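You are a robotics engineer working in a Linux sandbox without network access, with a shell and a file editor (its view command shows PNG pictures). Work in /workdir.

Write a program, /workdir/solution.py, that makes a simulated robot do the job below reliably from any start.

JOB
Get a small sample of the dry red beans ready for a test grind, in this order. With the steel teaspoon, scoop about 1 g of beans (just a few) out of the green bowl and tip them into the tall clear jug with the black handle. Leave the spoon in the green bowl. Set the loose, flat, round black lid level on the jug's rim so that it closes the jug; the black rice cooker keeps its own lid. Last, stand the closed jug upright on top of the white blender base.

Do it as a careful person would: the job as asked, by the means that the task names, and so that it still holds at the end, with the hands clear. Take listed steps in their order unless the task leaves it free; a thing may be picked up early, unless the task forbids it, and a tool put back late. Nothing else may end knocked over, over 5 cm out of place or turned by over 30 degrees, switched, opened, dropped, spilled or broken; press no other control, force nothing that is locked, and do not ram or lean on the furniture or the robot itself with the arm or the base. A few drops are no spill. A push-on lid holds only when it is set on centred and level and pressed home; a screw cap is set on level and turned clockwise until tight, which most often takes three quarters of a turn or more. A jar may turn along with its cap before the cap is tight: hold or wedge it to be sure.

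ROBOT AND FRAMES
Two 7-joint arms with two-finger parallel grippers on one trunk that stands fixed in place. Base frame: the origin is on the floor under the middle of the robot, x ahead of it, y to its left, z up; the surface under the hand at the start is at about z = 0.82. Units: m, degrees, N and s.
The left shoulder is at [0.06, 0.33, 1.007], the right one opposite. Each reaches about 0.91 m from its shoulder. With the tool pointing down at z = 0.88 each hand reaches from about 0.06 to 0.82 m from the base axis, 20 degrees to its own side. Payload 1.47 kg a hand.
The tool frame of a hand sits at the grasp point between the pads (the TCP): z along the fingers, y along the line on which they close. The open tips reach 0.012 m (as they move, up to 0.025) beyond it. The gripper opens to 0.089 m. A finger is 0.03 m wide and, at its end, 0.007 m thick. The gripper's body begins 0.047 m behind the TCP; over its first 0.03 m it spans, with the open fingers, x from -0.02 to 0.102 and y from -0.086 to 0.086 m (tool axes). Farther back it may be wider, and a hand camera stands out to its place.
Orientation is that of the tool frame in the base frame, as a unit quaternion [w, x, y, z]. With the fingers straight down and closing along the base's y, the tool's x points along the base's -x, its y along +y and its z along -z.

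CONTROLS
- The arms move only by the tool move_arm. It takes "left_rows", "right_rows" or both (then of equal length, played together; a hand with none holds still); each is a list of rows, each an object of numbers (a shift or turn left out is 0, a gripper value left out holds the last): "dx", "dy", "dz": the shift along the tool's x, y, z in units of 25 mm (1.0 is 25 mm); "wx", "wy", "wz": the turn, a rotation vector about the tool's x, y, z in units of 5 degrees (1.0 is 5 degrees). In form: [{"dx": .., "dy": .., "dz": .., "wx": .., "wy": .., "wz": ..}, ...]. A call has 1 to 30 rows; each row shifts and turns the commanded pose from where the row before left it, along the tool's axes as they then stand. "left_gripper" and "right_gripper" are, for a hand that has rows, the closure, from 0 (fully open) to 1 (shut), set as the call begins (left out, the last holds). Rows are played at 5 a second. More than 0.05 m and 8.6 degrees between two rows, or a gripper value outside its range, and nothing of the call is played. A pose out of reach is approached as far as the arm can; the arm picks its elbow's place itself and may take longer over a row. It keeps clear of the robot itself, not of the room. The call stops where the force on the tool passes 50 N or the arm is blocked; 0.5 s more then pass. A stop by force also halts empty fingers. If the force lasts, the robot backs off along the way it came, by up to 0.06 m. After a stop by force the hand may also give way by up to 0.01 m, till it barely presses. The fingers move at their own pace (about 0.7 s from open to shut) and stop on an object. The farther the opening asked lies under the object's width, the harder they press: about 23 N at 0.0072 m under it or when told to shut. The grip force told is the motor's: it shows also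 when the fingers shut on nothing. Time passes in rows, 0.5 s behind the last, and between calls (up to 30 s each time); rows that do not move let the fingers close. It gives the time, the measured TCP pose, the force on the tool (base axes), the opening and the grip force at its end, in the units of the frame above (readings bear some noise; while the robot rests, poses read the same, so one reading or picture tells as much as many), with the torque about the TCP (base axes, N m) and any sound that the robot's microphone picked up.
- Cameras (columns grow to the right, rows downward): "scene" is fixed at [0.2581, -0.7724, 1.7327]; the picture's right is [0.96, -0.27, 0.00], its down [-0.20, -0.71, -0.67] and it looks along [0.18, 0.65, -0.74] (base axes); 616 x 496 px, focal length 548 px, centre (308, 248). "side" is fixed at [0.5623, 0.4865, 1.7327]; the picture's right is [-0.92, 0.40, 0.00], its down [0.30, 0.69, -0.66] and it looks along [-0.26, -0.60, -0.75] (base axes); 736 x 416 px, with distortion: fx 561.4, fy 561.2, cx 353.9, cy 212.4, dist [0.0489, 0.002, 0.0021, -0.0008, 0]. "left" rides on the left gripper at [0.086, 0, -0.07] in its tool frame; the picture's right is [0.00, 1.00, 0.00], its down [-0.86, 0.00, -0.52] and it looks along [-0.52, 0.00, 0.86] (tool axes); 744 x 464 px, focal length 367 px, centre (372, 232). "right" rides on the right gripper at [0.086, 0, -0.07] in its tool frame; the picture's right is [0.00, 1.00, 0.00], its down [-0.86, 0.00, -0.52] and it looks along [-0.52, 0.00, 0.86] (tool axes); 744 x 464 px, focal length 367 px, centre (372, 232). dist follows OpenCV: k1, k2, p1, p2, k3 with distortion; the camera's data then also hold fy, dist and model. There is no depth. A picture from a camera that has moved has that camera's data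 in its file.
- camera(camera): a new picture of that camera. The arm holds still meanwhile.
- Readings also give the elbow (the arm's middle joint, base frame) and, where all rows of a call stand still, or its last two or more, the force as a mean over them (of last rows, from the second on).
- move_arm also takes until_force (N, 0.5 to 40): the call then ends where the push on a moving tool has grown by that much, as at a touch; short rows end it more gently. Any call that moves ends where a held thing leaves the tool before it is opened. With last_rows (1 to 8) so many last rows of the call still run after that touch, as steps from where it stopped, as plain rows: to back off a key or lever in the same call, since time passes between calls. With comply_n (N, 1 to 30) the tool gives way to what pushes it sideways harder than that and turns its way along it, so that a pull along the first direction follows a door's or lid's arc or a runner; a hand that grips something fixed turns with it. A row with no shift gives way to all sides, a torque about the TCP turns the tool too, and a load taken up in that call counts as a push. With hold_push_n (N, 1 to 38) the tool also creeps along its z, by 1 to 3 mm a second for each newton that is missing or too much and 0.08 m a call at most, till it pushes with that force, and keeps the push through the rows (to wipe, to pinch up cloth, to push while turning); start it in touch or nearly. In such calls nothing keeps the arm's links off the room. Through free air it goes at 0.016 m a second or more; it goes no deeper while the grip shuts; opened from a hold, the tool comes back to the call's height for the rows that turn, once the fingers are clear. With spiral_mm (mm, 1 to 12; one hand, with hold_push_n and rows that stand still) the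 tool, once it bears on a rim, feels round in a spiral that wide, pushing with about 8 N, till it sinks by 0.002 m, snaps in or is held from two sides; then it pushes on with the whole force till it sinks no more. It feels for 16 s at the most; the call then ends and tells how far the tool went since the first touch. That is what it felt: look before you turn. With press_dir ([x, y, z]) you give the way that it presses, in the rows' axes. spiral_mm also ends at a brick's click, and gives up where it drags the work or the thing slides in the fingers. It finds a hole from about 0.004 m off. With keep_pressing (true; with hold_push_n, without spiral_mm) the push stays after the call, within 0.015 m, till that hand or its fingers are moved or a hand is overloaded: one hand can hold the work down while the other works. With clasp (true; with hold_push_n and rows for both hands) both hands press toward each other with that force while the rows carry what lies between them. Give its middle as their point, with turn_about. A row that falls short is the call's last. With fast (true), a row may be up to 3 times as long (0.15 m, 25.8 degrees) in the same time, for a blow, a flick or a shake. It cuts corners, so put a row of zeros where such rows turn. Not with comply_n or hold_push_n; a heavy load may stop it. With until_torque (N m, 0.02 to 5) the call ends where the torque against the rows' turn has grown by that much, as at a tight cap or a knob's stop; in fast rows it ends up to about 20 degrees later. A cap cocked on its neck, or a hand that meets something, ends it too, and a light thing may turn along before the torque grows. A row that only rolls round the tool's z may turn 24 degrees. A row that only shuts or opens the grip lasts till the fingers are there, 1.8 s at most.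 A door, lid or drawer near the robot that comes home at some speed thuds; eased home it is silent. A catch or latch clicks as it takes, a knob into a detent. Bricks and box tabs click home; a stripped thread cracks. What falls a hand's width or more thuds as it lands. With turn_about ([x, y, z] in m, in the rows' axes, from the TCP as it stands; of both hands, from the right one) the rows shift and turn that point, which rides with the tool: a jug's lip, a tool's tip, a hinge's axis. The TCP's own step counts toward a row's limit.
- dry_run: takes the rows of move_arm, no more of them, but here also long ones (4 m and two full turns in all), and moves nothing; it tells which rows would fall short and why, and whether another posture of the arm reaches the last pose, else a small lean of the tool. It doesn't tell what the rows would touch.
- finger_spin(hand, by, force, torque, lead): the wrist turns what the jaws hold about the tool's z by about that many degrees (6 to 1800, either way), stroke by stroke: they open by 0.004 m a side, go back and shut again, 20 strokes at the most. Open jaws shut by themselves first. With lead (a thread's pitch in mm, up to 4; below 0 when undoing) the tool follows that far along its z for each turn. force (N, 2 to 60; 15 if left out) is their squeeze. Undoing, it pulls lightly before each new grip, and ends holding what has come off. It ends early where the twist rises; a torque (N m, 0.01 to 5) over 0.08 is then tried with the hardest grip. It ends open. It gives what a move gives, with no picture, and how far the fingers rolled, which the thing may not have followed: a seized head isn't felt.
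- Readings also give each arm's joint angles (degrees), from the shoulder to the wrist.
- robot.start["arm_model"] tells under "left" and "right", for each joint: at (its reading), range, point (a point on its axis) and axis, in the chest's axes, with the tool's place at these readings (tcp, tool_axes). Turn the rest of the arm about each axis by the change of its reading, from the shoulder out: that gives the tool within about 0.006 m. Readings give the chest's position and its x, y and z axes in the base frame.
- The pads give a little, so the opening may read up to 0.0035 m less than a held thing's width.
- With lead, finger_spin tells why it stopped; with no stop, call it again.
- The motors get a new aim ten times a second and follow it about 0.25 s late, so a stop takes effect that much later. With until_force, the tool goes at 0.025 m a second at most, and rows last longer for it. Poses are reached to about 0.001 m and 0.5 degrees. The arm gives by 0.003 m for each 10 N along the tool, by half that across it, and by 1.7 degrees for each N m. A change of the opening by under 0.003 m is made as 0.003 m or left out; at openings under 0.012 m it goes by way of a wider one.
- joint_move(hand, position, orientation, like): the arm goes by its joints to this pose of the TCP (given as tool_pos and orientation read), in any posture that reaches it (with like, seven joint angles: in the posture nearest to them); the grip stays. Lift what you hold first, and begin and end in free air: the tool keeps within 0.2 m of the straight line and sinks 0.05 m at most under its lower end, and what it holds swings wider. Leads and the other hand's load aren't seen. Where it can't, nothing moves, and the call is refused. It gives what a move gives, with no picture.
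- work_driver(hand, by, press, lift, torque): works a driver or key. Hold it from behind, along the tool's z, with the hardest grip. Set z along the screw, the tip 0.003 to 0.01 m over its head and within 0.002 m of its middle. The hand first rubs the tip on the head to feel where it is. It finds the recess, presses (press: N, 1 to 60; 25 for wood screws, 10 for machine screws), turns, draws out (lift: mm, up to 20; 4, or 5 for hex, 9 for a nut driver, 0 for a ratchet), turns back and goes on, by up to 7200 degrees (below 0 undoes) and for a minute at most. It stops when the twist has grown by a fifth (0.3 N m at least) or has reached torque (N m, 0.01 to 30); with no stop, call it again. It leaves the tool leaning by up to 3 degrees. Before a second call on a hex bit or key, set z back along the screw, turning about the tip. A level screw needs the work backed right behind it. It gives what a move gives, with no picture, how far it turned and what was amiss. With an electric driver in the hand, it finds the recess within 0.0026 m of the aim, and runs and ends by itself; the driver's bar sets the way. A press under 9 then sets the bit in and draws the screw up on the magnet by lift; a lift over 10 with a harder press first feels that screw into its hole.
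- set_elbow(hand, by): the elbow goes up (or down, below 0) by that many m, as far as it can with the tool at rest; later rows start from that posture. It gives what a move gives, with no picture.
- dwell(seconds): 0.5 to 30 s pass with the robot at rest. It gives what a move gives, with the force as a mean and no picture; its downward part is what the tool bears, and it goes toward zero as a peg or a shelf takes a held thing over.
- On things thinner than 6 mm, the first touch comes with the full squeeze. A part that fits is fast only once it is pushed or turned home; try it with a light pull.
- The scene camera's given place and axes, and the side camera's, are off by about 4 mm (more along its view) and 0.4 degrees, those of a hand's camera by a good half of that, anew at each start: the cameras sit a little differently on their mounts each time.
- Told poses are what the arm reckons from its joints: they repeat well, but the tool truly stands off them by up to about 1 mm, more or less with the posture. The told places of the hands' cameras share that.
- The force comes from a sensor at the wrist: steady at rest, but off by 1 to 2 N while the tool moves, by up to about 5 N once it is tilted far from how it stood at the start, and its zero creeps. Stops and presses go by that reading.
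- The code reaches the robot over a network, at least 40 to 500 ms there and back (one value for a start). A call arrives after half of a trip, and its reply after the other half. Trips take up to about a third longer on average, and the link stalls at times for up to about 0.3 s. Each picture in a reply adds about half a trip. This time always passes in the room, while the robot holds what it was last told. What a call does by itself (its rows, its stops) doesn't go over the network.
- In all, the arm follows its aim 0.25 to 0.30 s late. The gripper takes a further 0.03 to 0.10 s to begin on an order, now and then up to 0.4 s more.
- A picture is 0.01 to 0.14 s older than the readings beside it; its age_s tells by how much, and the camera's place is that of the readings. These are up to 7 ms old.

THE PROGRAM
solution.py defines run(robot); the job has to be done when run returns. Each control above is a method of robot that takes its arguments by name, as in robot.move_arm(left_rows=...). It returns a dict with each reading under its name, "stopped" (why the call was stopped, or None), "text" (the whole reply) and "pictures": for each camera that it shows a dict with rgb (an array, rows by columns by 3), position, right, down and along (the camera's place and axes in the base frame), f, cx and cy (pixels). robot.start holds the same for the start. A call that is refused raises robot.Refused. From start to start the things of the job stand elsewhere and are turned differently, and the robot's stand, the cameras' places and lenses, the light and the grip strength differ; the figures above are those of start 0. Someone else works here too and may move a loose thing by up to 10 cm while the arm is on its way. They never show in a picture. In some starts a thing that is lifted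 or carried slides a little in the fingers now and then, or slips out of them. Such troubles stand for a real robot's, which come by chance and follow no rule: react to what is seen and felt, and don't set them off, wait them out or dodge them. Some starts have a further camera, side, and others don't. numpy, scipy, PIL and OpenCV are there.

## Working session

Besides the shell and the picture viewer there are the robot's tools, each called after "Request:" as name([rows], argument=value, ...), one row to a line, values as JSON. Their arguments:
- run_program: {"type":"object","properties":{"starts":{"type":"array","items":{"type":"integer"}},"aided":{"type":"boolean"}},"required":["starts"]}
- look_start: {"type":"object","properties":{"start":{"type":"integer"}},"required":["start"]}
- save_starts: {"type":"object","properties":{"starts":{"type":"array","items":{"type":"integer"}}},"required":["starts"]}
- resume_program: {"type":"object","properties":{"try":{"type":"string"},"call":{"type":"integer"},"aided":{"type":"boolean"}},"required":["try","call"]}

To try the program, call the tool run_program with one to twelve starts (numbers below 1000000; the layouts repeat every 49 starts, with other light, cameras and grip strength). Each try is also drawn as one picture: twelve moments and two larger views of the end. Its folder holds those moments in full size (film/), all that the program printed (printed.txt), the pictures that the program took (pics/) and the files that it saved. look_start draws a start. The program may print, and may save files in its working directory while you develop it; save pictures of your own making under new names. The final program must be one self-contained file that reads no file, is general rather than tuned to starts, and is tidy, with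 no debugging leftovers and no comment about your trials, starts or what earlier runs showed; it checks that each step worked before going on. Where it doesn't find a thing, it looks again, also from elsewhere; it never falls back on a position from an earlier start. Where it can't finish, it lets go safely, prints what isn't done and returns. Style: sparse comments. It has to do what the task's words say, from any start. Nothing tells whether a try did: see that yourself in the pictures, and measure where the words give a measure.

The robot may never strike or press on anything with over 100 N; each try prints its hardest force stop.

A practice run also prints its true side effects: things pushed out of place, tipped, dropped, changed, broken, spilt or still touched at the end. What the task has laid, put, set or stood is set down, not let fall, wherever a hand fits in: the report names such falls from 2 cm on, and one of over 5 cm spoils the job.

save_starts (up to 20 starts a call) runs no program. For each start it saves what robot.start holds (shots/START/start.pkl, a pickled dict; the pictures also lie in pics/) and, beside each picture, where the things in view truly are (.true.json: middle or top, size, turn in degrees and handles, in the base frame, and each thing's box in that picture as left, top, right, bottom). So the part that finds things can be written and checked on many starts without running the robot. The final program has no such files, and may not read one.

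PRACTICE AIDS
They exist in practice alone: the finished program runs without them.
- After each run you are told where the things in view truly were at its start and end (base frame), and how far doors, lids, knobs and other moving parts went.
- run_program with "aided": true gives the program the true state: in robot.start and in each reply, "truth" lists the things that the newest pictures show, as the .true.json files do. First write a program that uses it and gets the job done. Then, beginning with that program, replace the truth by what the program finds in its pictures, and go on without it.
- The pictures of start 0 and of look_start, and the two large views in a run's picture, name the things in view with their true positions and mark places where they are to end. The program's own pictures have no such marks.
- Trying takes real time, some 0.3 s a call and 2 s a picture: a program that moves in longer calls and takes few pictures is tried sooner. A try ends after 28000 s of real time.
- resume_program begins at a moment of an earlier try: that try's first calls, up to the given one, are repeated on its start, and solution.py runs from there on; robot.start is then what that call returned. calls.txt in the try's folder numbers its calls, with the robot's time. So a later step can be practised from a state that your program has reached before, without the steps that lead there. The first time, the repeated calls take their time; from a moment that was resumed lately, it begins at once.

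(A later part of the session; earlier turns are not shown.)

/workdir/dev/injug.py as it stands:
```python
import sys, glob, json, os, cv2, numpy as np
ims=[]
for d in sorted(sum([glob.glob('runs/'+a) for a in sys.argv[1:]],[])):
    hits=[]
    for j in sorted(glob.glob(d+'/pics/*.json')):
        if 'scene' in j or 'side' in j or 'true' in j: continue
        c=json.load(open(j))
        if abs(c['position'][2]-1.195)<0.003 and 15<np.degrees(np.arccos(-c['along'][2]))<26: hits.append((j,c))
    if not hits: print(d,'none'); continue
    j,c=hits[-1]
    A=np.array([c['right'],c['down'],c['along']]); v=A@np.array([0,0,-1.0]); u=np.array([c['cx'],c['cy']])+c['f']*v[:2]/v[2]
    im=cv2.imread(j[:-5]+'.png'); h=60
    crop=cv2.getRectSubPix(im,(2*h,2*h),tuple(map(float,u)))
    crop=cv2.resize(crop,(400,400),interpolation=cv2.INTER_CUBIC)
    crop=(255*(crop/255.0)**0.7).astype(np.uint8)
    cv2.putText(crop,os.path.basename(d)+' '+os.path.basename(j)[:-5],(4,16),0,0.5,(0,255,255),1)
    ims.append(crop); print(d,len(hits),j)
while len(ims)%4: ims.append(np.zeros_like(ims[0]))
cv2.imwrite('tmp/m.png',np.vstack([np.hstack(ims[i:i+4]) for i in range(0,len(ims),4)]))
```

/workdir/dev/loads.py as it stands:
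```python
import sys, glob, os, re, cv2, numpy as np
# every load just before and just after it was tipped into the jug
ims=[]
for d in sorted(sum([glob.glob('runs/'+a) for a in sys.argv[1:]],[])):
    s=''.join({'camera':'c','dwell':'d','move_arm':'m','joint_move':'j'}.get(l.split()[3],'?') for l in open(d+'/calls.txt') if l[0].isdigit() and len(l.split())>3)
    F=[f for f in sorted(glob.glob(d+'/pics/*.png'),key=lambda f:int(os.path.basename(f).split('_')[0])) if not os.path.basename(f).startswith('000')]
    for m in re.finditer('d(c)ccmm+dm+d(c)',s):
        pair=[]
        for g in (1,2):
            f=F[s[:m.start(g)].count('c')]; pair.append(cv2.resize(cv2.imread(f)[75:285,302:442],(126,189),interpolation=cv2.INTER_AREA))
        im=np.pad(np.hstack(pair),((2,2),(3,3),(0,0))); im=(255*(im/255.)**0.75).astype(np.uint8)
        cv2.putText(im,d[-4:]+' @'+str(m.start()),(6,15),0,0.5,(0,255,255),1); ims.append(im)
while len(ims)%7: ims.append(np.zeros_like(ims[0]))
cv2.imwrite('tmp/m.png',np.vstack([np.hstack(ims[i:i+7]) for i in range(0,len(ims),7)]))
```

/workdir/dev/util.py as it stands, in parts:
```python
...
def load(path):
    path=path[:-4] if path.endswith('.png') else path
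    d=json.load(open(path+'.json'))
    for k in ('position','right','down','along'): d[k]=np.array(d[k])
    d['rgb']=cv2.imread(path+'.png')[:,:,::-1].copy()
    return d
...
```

```bash
cd /workdir; ls src; wc -l src/*.py solution.py; grep -n "^def \|^class \|    def " solution.py | sed -n 1,220p
```

```text
a_geom.py
b_plan.py
d_see.py
e_find.py
f_rig.py
g_ways.py
h_hands.py
i_job.py
   137 src/a_geom.py
   246 src/b_plan.py
   318 src/d_see.py
   202 src/e_find.py
   229 src/f_rig.py
    92 src/g_ways.py
   266 src/h_hands.py
   517 src/i_job.py
  1983 solution.py
  3990 total
43:class Trouble(Exception):
47:class Blocked(Trouble):
53:def unit(v):
58:def turn(axis, degrees):
62:def heading(degrees):
67:def bearing(v):
71:def wrap(degrees):
75:def at(xy, height):
79:def attitude(yaw, pitch=0.0, roll=0.0):
84:def pointing(yaw, lean=0.0):
89:def viewpoint(eye, target):
96:def tilt(pose):
100:def angle_between(a, b):
104:def subdivide(poses, step, degrees):
113:def finger_tip(opening):
117:def compose(a, b):
121:def inverse(pose):
125:def moved_balls(pose, balls):
130:def raised(pose, height):
134:def backed(pose, distance):
140:class Chain:
143:    def __init__(self, model, chest):
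153:    def forward(self, q):
164:    def path(self, postures):
169:    def solve(self, q, pose, steps):
179:    def balls(self, q):
193:def hand_balls(opening):
212:def post_gap(centres, radii, posts):
224:def cupboard_gap(centres, radii, wall):
230:def ball_gap(a, ra, b, rb):
235:def placed(balls, tcp, rot):
239:class Planner:
244:    def __init__(self, chain, counter, other, opening, load, touch):
254:    def hand_gap(self, tcp, rot):
262:    def hand_clearance(self, poses):
266:    def arm_score(self, q, headroom=0.0):
284:    def follow(self, q, poses):
298:    def postures(self, pose, now, count=60):
305:    def line_score(self, a, b, headroom, samples=16):
320:    def route(self, start, goal, refused, headroom=0.0):
345:def follow_legs(legs, q):
357:def best_posture(legs, now, spoilt=()):
369:def best_of(options, rate, what, least=0.0):
385:def ramp(value, zero, one):
389:def box(xs, ys, zs):
393:def finger_boxes(opening):
401:class Picture:
404:    def __init__(self, data, opening, offset=np.zeros(3), balls=None):
422:    def correct(self, offset):
426:    def classes(rgb):
446:    def pixels(self, points):
450:    def blur(self, point):
455:    def read(self, name, points):
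461:    def edges(self, kind, points, normals, reach):
485:def along_curve(points, tangents, eye):
490:def outline(profile, eye, count=60):
498:def resampled(corners, count):
506:def handle_edges(eye):
515:def spoon_edges(eye):
521:def spoon_handle_edges(eye):
526:def finger_edges(opening, eye):
535:def jug_edges(eye, closed=False, handle=True):
554:def screened(points, eye, posts, balls):
571:def fit(edges, pose, pictures, freedom, reaches, screens=None, pivot=np.zeros(3)):
602:def camera_offset(picture):
609:def hanging_jug(name, pose, pictures, screens):
611:    def fitted(start, edges=EDGES[name]):
614:    def true_edges(eye):  # from close by, only the handle's outline is true to its model
627:def slipped(slips):
634:def spoon_slip(picture, pinched):
650:def level_grid(xs, ys, height):
654:def beans_in_spoon(picture, spoon):
689:def beans_show_in_jug(picture, jug):
703:def stencil(inside, around):
707:def round_stencil(inner, outer, margin):
714:def spoon_stencil(yaw):
721:def marks(name):
735:def likely_places(name, picture, height, near=None, count=4):
754:def handle_turn(kind, line, p, picture):
764:def posts_of(name, pose):
777:class Counter:
784:    def __init__(self):
789:    def posts(self):
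792:    def posts_but(self, *names):
795:    def room_at(self, point, *leaving_out):
798:    def expect(self, name, p, yaw, doubt):
801:    def forget(self, name):
805:    def screens(self, name, picture):
808:    def refit(self, name, pose, picture, reaches=(0.012, 0.007, 0.004, 0.002, 0.001)):
814:    def search(self, name, picture, near=None):
827:    def vacated(self, name, picture):
836:    def clear_turn(self, name, pose, picture):
847:    def note(self, name, picture, pose, found, in_sight):
863:    def miss(self, name):
867:    def measure_wall(self, pictures):
874:    def discover(self, name, pictures):
881:    def update(self, picture):
898:def ring_of_balls(radius, height, size, count):
910:def other(hand):
914:class Rig:
917:    def __init__(self, robot):
927:    def call(self, control, **arguments):
936:    def pose(self, hand):
940:    def joints(self, hand):
943:    def opening(self, hand):
946:    def arm_balls(self, hand, q):
950:    def picture(self, hand, data=None):
957:    def look(self, hand):
964:    def held_pose(self):
967:    def holding(self):
970:    def holding_well(self):
974:    def planner(self, hand, touch=(), opening=None, load=None, ahead=False):
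984:    def move(self, hand, poses, step=0.04, degrees=8.0, **options):
998:    def go(self, hand, *poses, **options):
1003:    def creep(self, hand, *poses):
1006:    def touch(self, hand, shift, force, step=0.002):
1011:    def grip(self, hand, opening):
1017:    def feel(self, hand):
1021:    def swing(self, hand, q):
1037:    def by_rows(self, hand, way, legs, score):
1048:    def edge_away(self, hand):
1054:        def gain(end):
1064:    def travel(self, hand, legs):
1093:    def withdraw(self, hand):
1102:        def freedom(way):
1109:    def park(self, hand, watched=None):
1133:def spoon_descent(spoon, lean, slant, along=0.002, around=0):
1143:def squared(in_hand):
1150:def spoon_at(centre, yaw, ahead, height, pitch=None):
1159:def into_bowl(bowl, yaw):
1163:def scoop(bowl, yaw, keen=0.0):
1169:def spoon_over(centre, height, *angles):
1174:def tipping(centre, rim, yaw, pitch, roll):
1181:def laying(bowl, yaw):
1185:def lid_descent(lid, yaw, lean):
1194:def jug_descent(jug, side, swing, dip):
1204:def carrying(start, goal, height, turned):
1210:def gripping(in_hand, poses):
1217:class Hands(Rig):
1220:    def __init__(self, robot):
1227:    def where(self, name):
1232:    def progress(self):
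1235:    def choose(self, options, rate, what, least=0.0):
1242:    def rate(self, hand, legs):
1245:    def rate_from_here(self, hand, legs):
1249:    def survey(self):
1265:    def look_at(self, target, distances=(0.2, 0.1, 0.32)):
1271:        def drawback(hand, spot):
1288:    def find_missing(self):
1309:    def check_way(self, hand, poses, touch, name=None, was=None):
1322:    def confirm(self, name):
1327:    def close_in(self, hand, name, way, touch):
1338:    def lifting(self, name, height):
1348:    def take_hold(self, hand, name):
1358:    def check_hold(self):
1362:    def let_go(self):
1369:    def lose_hold(self):
1375:    def bring(self, poses, **options):
1378:    def see_held(self, picture=None):
1397:    def lower(self, force):
1412:    def release(self):
1425:    def set_down(self, place, yaw):
1437:    def carrying_legs(self, hand, load, start, place, height, turned):
1446:    def put_aside(self, drawback=lambda pose: 0.0, suits=lambda pose: AMPLE):
1457:        def legs(x, y, turned, height):
1460:        def rate(*how):
1480:class Job(Hands):
1486:    def __init__(self, robot):
1493:    def fetch_beans(self):
1516:    def spoon_leg(self, hand, in_hand, touch, poses):
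1519:    def stroke_leg(self, hand, in_hand, yaw):
1523:    def delivery_legs(self, hand, in_hand, start, tip, drawn=0.0):
1530:    def plan_stroke(self, hand, in_hand):
1544:    def pinch_legs(self, hand, spoon, *how):
1547:    def snag(self, spoon, *how):
1553:    def spoon_sits_well(self):
1557:    def have_spoon(self):
1560:        def can_scoop(hand):
1566:        def rate(least, hand, *how):
1590:    def shift_spoon(self, takers):
1601:    def lay_spoon_aside(self, takers=HANDS):
1604:    def pinch_spoon(self, hand, *how):
1624:    def centre_over_spoon(self, hand, way):
1637:    def level_spoon(self, hand, lean, _slant, _along=0, around=0):
1649:    def dip_into_bowl(self, way, legs):
1662:    def take_stroke(self):
1674:    def count_beans(self):
1685:    def tip_back(self):
1701:    def plan_delivery(self):
1708:    def deliver(self, count):
1734:    def peer_into_jug(self):
1738:        def legs(more, roll):
1746:    def leave_spoon(self):
1751:    def lay_spoon_in_bowl(self):
1767:    def check_spoon_in_bowl(self, hand, yaw):
1781:    def lid_legs(self, hand, lift, *how):
1787:    def seating_leg(self, hand, in_hand, yaw):
1793:    def take_lid(self):
1813:    def close_jug(self):
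1820:    def seat_lid(self):
1852:    def on_base(self, within):
1855:    def take_jug(self, name, carries, what):
1859:        def legs(hand, side, swing, dip, *carry):
1884:    def mount_jug(self):
1893:    def stand_jug(self):
1913:    def move_jug(self):
1918:        def drawback(pose):
1927:    def clear_away(self):
1933:    def recover(self, blocked=False):
1956:    def give_up(self):
1965:def run(robot):
```

```bash
cd /workdir; sed -n 1128,1148p solution.py; sed -n 1322,1425p solution.py; sed -n 1480,1662p solution.py
```

```text
YAWS = range(-180, 180, 30)
JUG_GRIPS = [(6, 0), (7, 10), (9, 20), (13, 30), (20, 43)]
TIPPINGS = [(yaw, *angles) for yaw in YAWS for angles in ((35, 85), (35, -85), (72, 0))]


def spoon_descent(spoon, lean, slant, along=0.002, around=0):
    """The way down to the grip on the handle; the camera is on the side of the spoon's bowl unless turned around."""
    p, r = spoon
    yaw = bearing(r[:, 0]) + around
    tool = pointing(yaw, lean)
    grip = p + along * r[:, 0] + 0.015 * abs(np.sin(np.radians(lean))) * UP - 0.025 * tool[:, 2]
    back = -np.tan(np.radians(slant)) * heading(yaw)
    return [(grip + h * UP + np.clip(h - 0.014, 0, 0.066) * back, tool) for h in (SAFE_HEIGHT - grip[2], 0.15, 0.08, 0.014, 0.0)]


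def squared(in_hand):
    """The spoon as the pads leave it: midway between them and in line with them."""
    x, y = unit(in_hand[1][:, 0] * [1, 0, 1]), np.array([0, np.sign(in_hand[1][1, 1]), 0])
    r = np.c_[x, y, np.cross(x, y)]
    return (in_hand[0] + in_hand[1] @ SPOON_PINCH) * [1, 0, 1] - r @ SPOON_PINCH, r

    def confirm(self, name):
        if name not in self.counter.sighted:
            self.counter.missing.add(name)
            raise Trouble(f"the {name} does not show")

    def close_in(self, hand, name, way, touch):
        """Follow a way toward a thing stage by stage, aiming anew after each look."""
        was = self.where(name)
        for stage in range(1, len(way())):
            if stage < 3:
                self.counter.sighted.clear()
            self.check_way(hand, lambda: way()[stage:], touch, name, was)
            if stage == len(way()) - 1 and not self.held:
                self.confirm(name)
            self.creep(hand, way()[stage])

    def lifting(self, name, height):
        """The way of a thing off where it stands, first edging away from neighbours that may overhang it."""
        p, r = pose = self.where(name)
        shifts = np.concatenate([reach * heading(np.arange(0, 360, 30)) for reach in (0, 0.02, 0.04)])
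        column = np.concatenate([moved_balls(raised(pose, h), LOADS[name]) for h in np.arange(0.02, 0.22, 0.04)])
        taller = [post for post in self.counter.posts_but(name) if post[4] > p[2] + 0.03]
        gaps = post_gap(column[:, :3] + shifts[:, None], column[:, 3], taller)
        p = p + shifts[np.argmax(np.minimum(gaps, 0.012) - 0.1 * np.linalg.norm(shifts, axis=1))]
        return [pose, raised(pose, 0.015), (p + 0.02 * UP, r), (at(p, max(height, p[2] - TABLE + 0.04)), r)]

    def take_hold(self, hand, name):
        """Shut the fingers on a thing; returns the picture of it in the hand."""
        self.grip(hand, 0)
        picture = self.picture(hand)
        self.holder, self.held, self.in_hand = hand, name, compose(inverse(picture.tool), self.counter.forget(name))
        if not self.holding_well():
            self.lose_hold()
            raise Trouble(f"the fingers missed the {name}")
        return picture

    def check_hold(self):
        if not self.holding_well():
            raise Trouble(f"the {self.held} is not in the fingers as it should be")

    def let_go(self):
        hand, name, pose = self.holder, self.held, self.held_pose()
        self.holder = self.held = self.pinched = None
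        self.keep_level = False
        self.grip(hand, JAWS[name] + 0.004 * (name != "lid"))
        return pose

    def lose_hold(self):
        name, (p, r) = self.held, self.let_go()
        on_base = name in JUGS and np.linalg.norm((p - self.where("base")[0])[:2]) < 0.05
        self.counter.expect(name, at(p, BASE_H * on_base), bearing(r[:, 0]), 0.1)
        self.counter.missing.add(name)

    def bring(self, poses, **options):
        self.go(self.holder, *gripping(self.in_hand, poses), **options)

    def see_held(self, picture=None):
        """Measure how the thing sits in the fingers."""
        if not self.holding():
            raise Trouble(f"the {self.held} has slipped out")
        picture = picture or self.picture(self.holder)
        if self.held == "spoon":
            slip = spoon_slip(picture, compose(picture.tool, self.pinched)) if self.pinched else None
            self.unseen = self.unseen + 1 if slip is None else 0
            if slip is not None:
                self.slip, self.in_hand = slip, compose(self.pinched, [part[0] for part in slipped(slip[None])])
            return
        pose = compose(picture.tool, self.in_hand)
        if self.held == "lid":
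            pose, found, _ = fit(EDGES["lid"], pose, [picture], (0.004, 0.002, 0.004, 0.03, 0.05, 0), (0.012, 0.008, 0.004, 0.002, 0.001), pivot=LID_H * UP)
        else:
            pose, found = hanging_jug(self.held, pose, [picture, self.picture(other(self.holder))], functools.partial(self.counter.screens, self.held))
        if found > 0.4:
            self.in_hand = compose(inverse(picture.tool), pose)

    def lower(self, force):
        """Lower what is held, giving way sideways, until what is under it pushes back with that force."""
        hand = self.holder
        free = self.feel(hand)
        self.touch(hand, -0.04 * UP, 2)
        for _ in range(25):
            push = self.feel(hand) - free
            if not self.holding():
                raise Trouble(f"the {self.held} has slipped out")
            if push[2] > force:
                return
            p, r = self.pose(hand)
            self.go(hand, (p + np.r_[np.clip(0.0003 * push[:2], -0.002, 0.002), -0.001], r))
        raise Trouble(f"the {self.held} met nothing to stand on")

    def release(self):
        """Open the fingers, give way to the thing if it leans on one, and back out; returns its pose."""
        hand, name = self.holder, self.held
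        pose = self.let_go()
        for _ in range(6 if name in JUGS else 0):
            p, r = self.pose(hand)
            push = r[:, 1] @ self.feel(hand) - self.empty_force[1]
            if abs(push) < 1.2:
                break
            self.go(hand, (p + 0.003 * np.sign(push) * r[:, 1], r))
        self.go(hand, backed(self.pose(hand), 0.05), step=0.01)
        return pose

    def set_down(self, place, yaw):
class Job(Hands):

    WANTED = 4  # beans of about 0.27 g
    PATIENCE = 16  # strokes, after which a bean more or less will do
    SCOOPING_SLIP, LAYING_SLIP = (0.012, 19, 22), (0.025, 32, 30)

    def __init__(self, robot):
        super().__init__(robot)
        self.beans, self.beans_done = 0, False
        self.strokes, self.keen = [], 0.0

    # ------------------------------------------------------------ beans

    def fetch_beans(self):
        while self.beans < self.WANTED - (len(self.strokes) >= self.PATIENCE and not self.keep_level):
            if len(self.strokes) >= 40:
                raise Trouble("the spoon does not take up the right number of beans")
            if not self.keep_level:
                self.have_spoon()
                self.take_stroke()
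            least, most = self.count_beans() if tilt(self.held_pose()) < 35 else (0, np.inf)
            leeway = len(self.strokes) >= self.PATIENCE
            if most > min(self.WANTED - self.beans, least) + leeway:  # too many, or in doubt
                self.keen = max(self.keen - 0.3, 0.0)
                self.tip_back()
            elif most:
                self.deliver(most)
            else:
                self.keen, self.keep_level = min(self.keen + 0.4, 1.0), False
                self.withdraw(self.holder)
            self.progress()
        if self.held and not beans_show_in_jug(self.peer_into_jug(), self.where("jug")[0]):
            self.beans //= 2  # some may lie hidden under the cone
            raise Trouble("no beans show in the jug")
        self.beans_done = True

    def spoon_leg(self, hand, in_hand, touch, poses):
        return [(self.planner(hand, touch, 0.007, ("spoon", in_hand), True), gripping(in_hand, poses))]

    def stroke_leg(self, hand, in_hand, yaw):
        bowl = self.where("bowl")[0]
        return self.spoon_leg(hand, in_hand, ("bowl", "table"), into_bowl(bowl, yaw) + scoop(bowl, yaw, self.keen))

    def delivery_legs(self, hand, in_hand, start, tip, drawn=0.0):
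        """Up, drawn that far toward the shoulder, then over to the jug and tipped."""
        way = tipping(self.where("jug")[0], JUG_H, *tip)
        inward = heading(bearing(self.chains[hand].points[0] - start[0]))
        lifted = raised((start[0] + drawn * inward, start[1]), max(way[0][0][2] - start[0][2], 0.001))
        return self.spoon_leg(hand, in_hand, (), [start, lifted, way[0]]) + self.spoon_leg(hand, in_hand, ("jug",), way)

    def plan_stroke(self, hand, in_hand):
        """The heading and legs of a stroke, if may be through beans that the last ones left alone, from which the jug can be reached."""
        bowl, jug = self.where("bowl")[0], self.where("jug")[0]
        now = bearing((self.pose(hand)[1] @ in_hand[1])[:, 0]) if self.strokes else 0.0
        worn = lambda yaw: sum(0.3 * 0.6 ** k for k, old in enumerate(self.strokes[::-1]) if yaw == old)
        stroke = functools.cache(lambda yaw: self.rate(hand, self.stroke_leg(hand, in_hand, yaw)))
        tipped = functools.cache(lambda tip: self.rate(hand, self.spoon_leg(hand, in_hand, ("jug",), tipping(jug, JUG_H, *tip))))
        legs = lambda yaw, tip: self.stroke_leg(hand, in_hand, yaw) + self.delivery_legs(hand, in_hand, scoop(bowl, yaw)[-1], tip)
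        options = [(worn(yaw) + abs(wrap(yaw - now)) / 600 + abs(wrap(tip[0] - yaw)) / 700, (yaw, tip))
                   for yaw in YAWS for tip in TIPPINGS if abs(wrap(tip[0] - yaw)) <= 120]
        rate = lambda yaw, tip: -1 if stroke(yaw) <= 0 or tipped(tip) < 0.2 else self.rate(hand, legs(yaw, tip))
        yaw, tip = self.choose(options, rate, "scoop and tip the beans")
        return yaw, legs(yaw, tip)

    def pinch_legs(self, hand, spoon, *how):
        return [(self.planner(hand, ("table", "spoon"), JAWS["spoon"], (), True), spoon_descent(spoon, *how))]

    def snag(self, spoon, *how):
        """How deep the spoon would brush other things on its way up."""
        way = np.array([p for p, _ in subdivide(spoon_descent(spoon, *how), 0.01, 90)])
        balls = moved_balls(spoon, LOADS["spoon"])
        return max(0.0, -post_gap(balls[:, :3] + (way - way[-1])[:, None], balls[:, 3], self.counter.posts_but("spoon")).min())

    def spoon_sits_well(self):
        limits = self.LAYING_SLIP if self.beans_done else self.SCOOPING_SLIP
        return bool(self.pinched) and self.unseen < 5 and (np.abs(self.slip - (0, 4, 0)) < limits).all()

    def have_spoon(self):
        """See to it that a hand holds the spoon in a grip that is fit for scooping."""
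        @functools.cache
        def can_scoop(hand):
            try:
                return bool(self.plan_stroke(hand, compose(inverse(spoon_descent(self.where("spoon"), 25, 0)[-1]), self.where("spoon"))))
            except Blocked:
                return False

        def rate(least, hand, *how):
            score = self.rate(hand, self.pinch_legs(hand, self.where("spoon"), *how))
            return score if score > least and not self.snag(self.where("spoon"), *how) and can_scoop(hand) else -1

        if self.held and self.spoon_sits_well():
            return
        if self.held:
            self.lay_spoon_aside()
        hands = HANDS if self.where("bowl")[0][1] > -0.2 else HANDS[::-1]
        if not any(map(can_scoop, hands)):
            raise Blocked("no clear way to scoop and tip the beans")
        options = [(abs(lean - 25) / 60 + abs(slant - 15) / 300 + 0.05 * hands.index(hand), (hand, lean, slant))
                   for hand in HANDS for lean, slant in ((25, 15), (25, 0), (30, 30), (35, 35), (18, 0), (12, 0))]
        plan = lambda least: self.choose(options, functools.partial(rate, least), "take the spoon for scooping", least)
        try:
            how = plan(0.4)
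        except Blocked:
            self.shift_spoon([hand for hand in hands if can_scoop(hand)])
            how = plan(0.0)
        self.pinch_spoon(*how)
        self.see_held()
        if not self.spoon_sits_well():
            raise Trouble("the spoon sits askew in the fingers")

    def shift_spoon(self, takers):
        """Take a hemmed-in spoon in any way, and lay it where it can be taken properly."""
        spoon = self.where("spoon")
        slopes = ((15, 0), (0, 0), (25, 25), (35, 35), (25, 55), (-15, -15), (-30, -35), (-25, -55))
        ways = [(lean, slant, along, around) for lean, slant in slopes for along in (0.0, -0.025, -0.045) for around in (0, 180)]
        options = [(abs(abs(lean) - 15) / 200 + abs(slant) / 400 + 0.05 * bool(around) - 4 * along + 40 * self.snag(spoon, lean, slant, along, around),
                    (hand, lean, slant, along, around)) for hand in HANDS for lean, slant, along, around in ways]
        self.pinch_spoon(*self.choose(options, lambda hand, *how: self.rate(hand, self.pinch_legs(hand, spoon, *how)), "reach the spoon"))
        self.pinched = None
        self.lay_spoon_aside(takers)

    def lay_spoon_aside(self, takers=HANDS):
        self.put_aside(suits=lambda pose: max(self.rate(hand, self.pinch_legs(hand, pose, 25, 15)) for hand in takers))

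    def pinch_spoon(self, hand, *how):
        way = lambda: spoon_descent(self.where("spoon"), *how)[:-1]
        self.park(other(hand))
        self.withdraw(hand)
        self.grip(hand, JAWS["spoon"])
        self.travel(hand, self.pinch_legs(hand, self.where("spoon"), *how))
        self.close_in(hand, "spoon", way, ("table", "spoon"))
        self.centre_over_spoon(hand, way)
        self.level_spoon(hand, *how)
        self.centre_over_spoon(hand, way)
        if not self.touch(hand, -0.022 * UP, 3):
            raise Trouble("the fingers did not meet the counter")
        back = way()[::-1]
        self.take_hold(hand, "spoon")
        self.pinched = self.in_hand = squared(self.in_hand)
        self.slip, self.unseen = np.zeros(3), 0
        self.go(hand, back[0], step=0.004)
        self.go(hand, *back[1:], step=0.025)
        self.check_hold()

    def centre_over_spoon(self, hand, way):
        for _ in range(3):
            picture = self.picture(hand)
            pose, found, _ = self.counter.refit("spoon", self.where("spoon"), picture, (0.005, 0.002, 0.001, 0.0005))
            if not found:
                self.counter.missing.add("spoon")
                raise Trouble("the spoon is not between the fingers")
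            self.counter.poses["spoon"] = pose
            shift, (p, r) = way()[-1][0] - picture.tool[0], self.pose(hand)
            if abs(shift @ r[:, 1]) < 0.0008 and np.linalg.norm(shift) < 0.002:
                return
            self.go(hand, (p + shift, way()[-1][1]))

    def level_spoon(self, hand, lean, _slant, _along=0, around=0):
        """A spoon may lie rolled on its round bowl. Where there is room, a light press on both its edges levels it."""
        here = self.pose(hand)
        for lean in (lean, 0, -35 if around else 35):
            rim = spoon_descent(self.where("spoon"), lean, 0, 0.045 + 0.014 * np.sign(lean) * np.cos(np.radians(around)), around)[-1]
            way = [here, raised(here, 0.008), raised(rim, 0.022), raised(rim, 0.008)]
            if self.rate_from_here(hand, [(self.planner(hand, ("table", "spoon")), way)]) > 0.3:
                self.creep(hand, *way[1:3])
                self.touch(hand, -0.017 * UP, 2.5)
                self.go(hand, way[2], step=0.004)
                return self.go(hand, way[1], way[0], step=0.015)

    def dip_into_bowl(self, way, legs):
        """Bring the spoon's tip to just over the beans, and see there once more how it sits."""
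        hand, touch = self.holder, ("bowl", "table")
        self.travel(hand, legs)
        self.close_in(hand, "bowl", lambda: way()[:3], touch)
        self.see_held(self.check_way(hand, lambda: way()[2:], touch, "bowl", self.where("bowl")))
        self.confirm("bowl")
        self.go(hand, way()[3], step=0.02)
        self.see_held()
        if not self.spoon_sits_well():
            self.go(hand, way()[2], way()[1], step=0.02)
            raise Trouble("the spoon has slid in the fingers")

    def take_stroke(self):
```

```bash
cd /workdir; python3 - <<'E'
from PIL import Image, ImageDraw
import json
d='runs/039_start2037/pics/'
names=['014_left','017_left','021_left','027_left','031_left','038_left','039_right','043_left','045_left']
W,H=620,387
m=Image.new('RGB',(W*3,H*3))
for i,n in enumerate(names):
    im=Image.open(d+n+'.png').convert('RGB').resize((W,H))
    j=json.load(open(d+n+'.json'))
    ImageDraw.Draw(im).text((5,5),n+' '+str([round(x,3) for x in j['position']]),fill='yellow')
    m.paste(im,((i%3)*W,(i//3)*H))
m.save('tmp/m.png')
E
```

```text
(no output)
```

View /workdir/tmp/m.png

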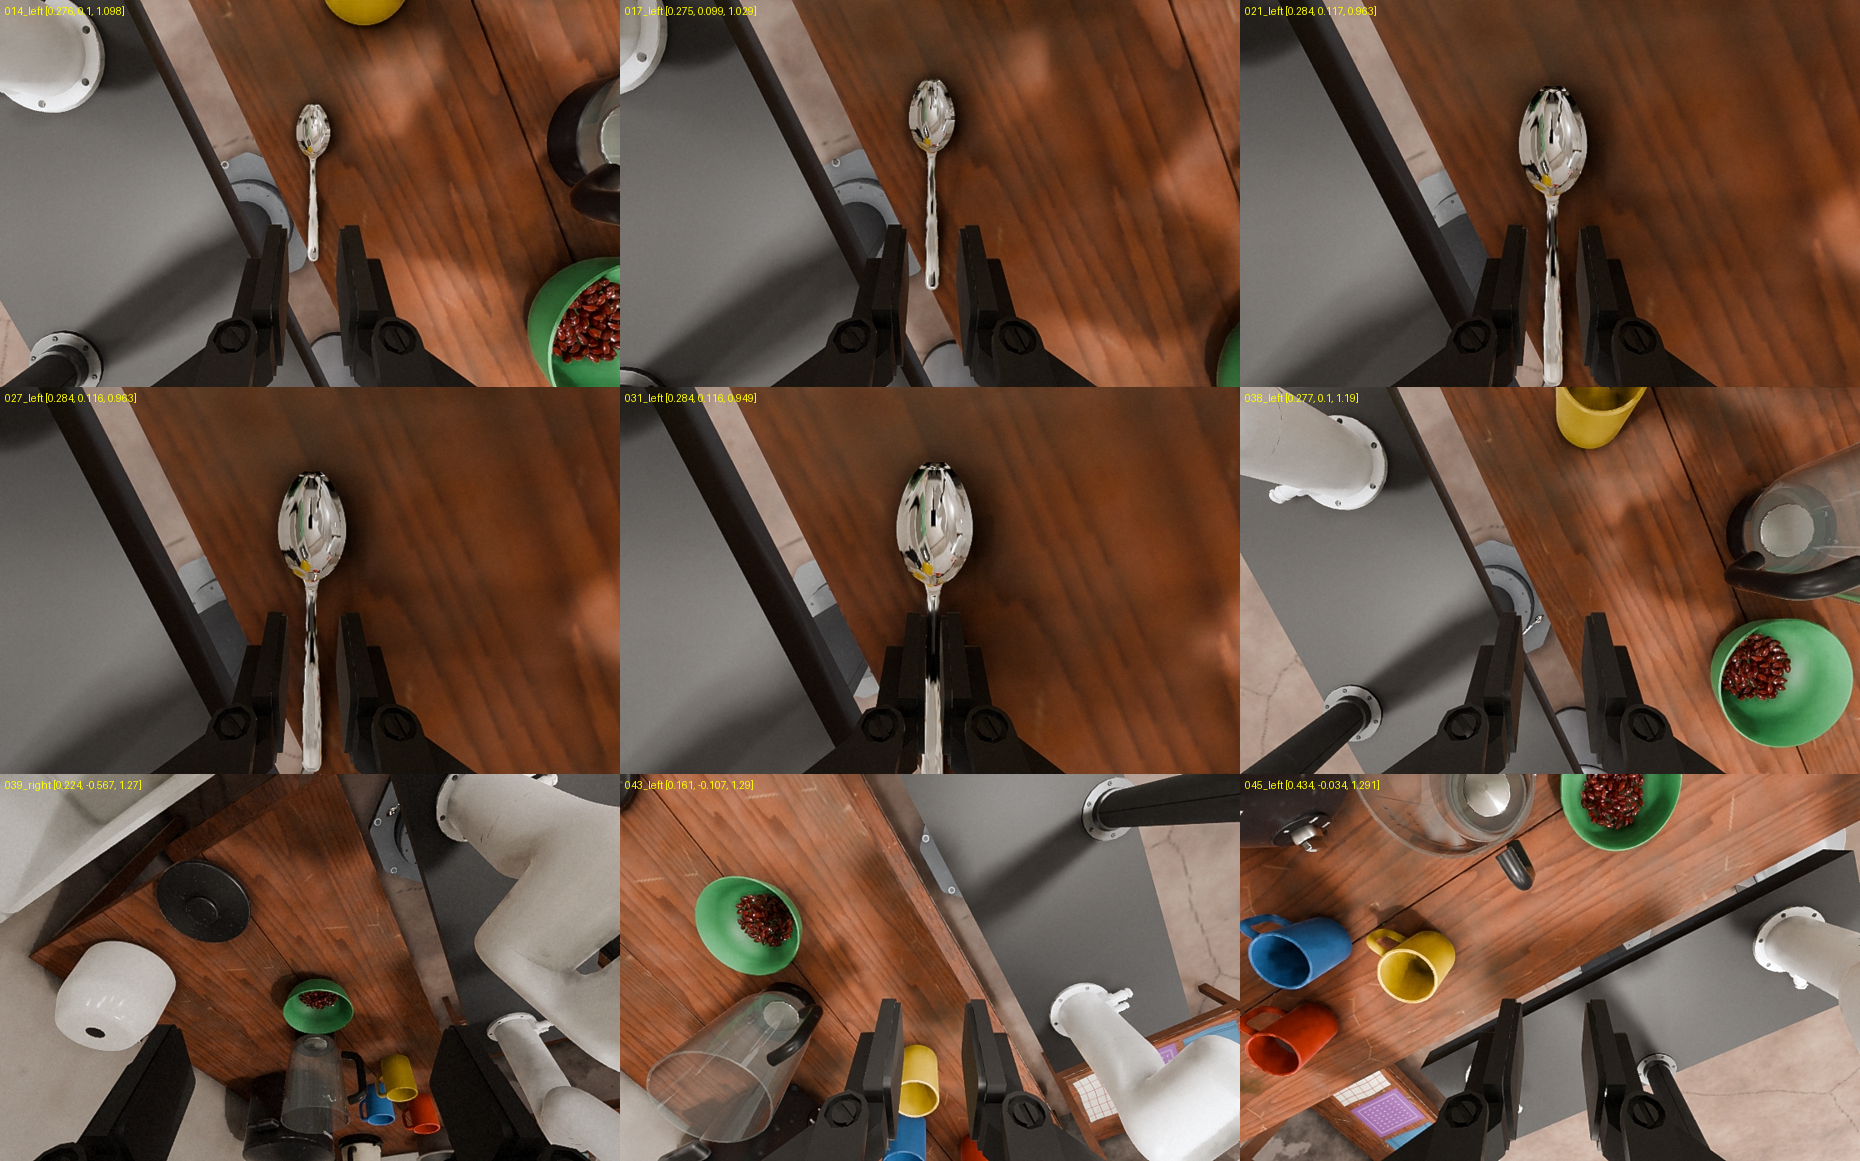

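```bash
cd /workdir; python3 dev/injug.py '039_*'; cp tmp/m.png tmp/m_injug039.png; python3 dev/loads.py '039_*'; cp tmp/m.png tmp/m_loads039.png
```

```text
runs/039_start2011 1 runs/039_start2011/pics/346_left.json
runs/039_start2012 1 runs/039_start2012/pics/079_left.json
runs/039_start2016 1 runs/039_start2016/pics/540_right.json
runs/039_start2019 1 runs/039_start2019/pics/250_left.json
runs/039_start2023 1 runs/039_start2023/pics/415_right.json
runs/039_start2029 1 runs/039_start2029/pics/083_left.json
runs/039_start2032 1 runs/039_start2032/pics/103_left.json
runs/039_start2033 1 runs/039_start2033/pics/349_left.json
runs/039_start2036 1 runs/039_start2036/pics/079_left.json
runs/039_start2037 none
runs/039_start2038 1 runs/039_start2038/pics/149_left.json
runs/039_start2041 1 runs/039_start2041/pics/358_left.json
```

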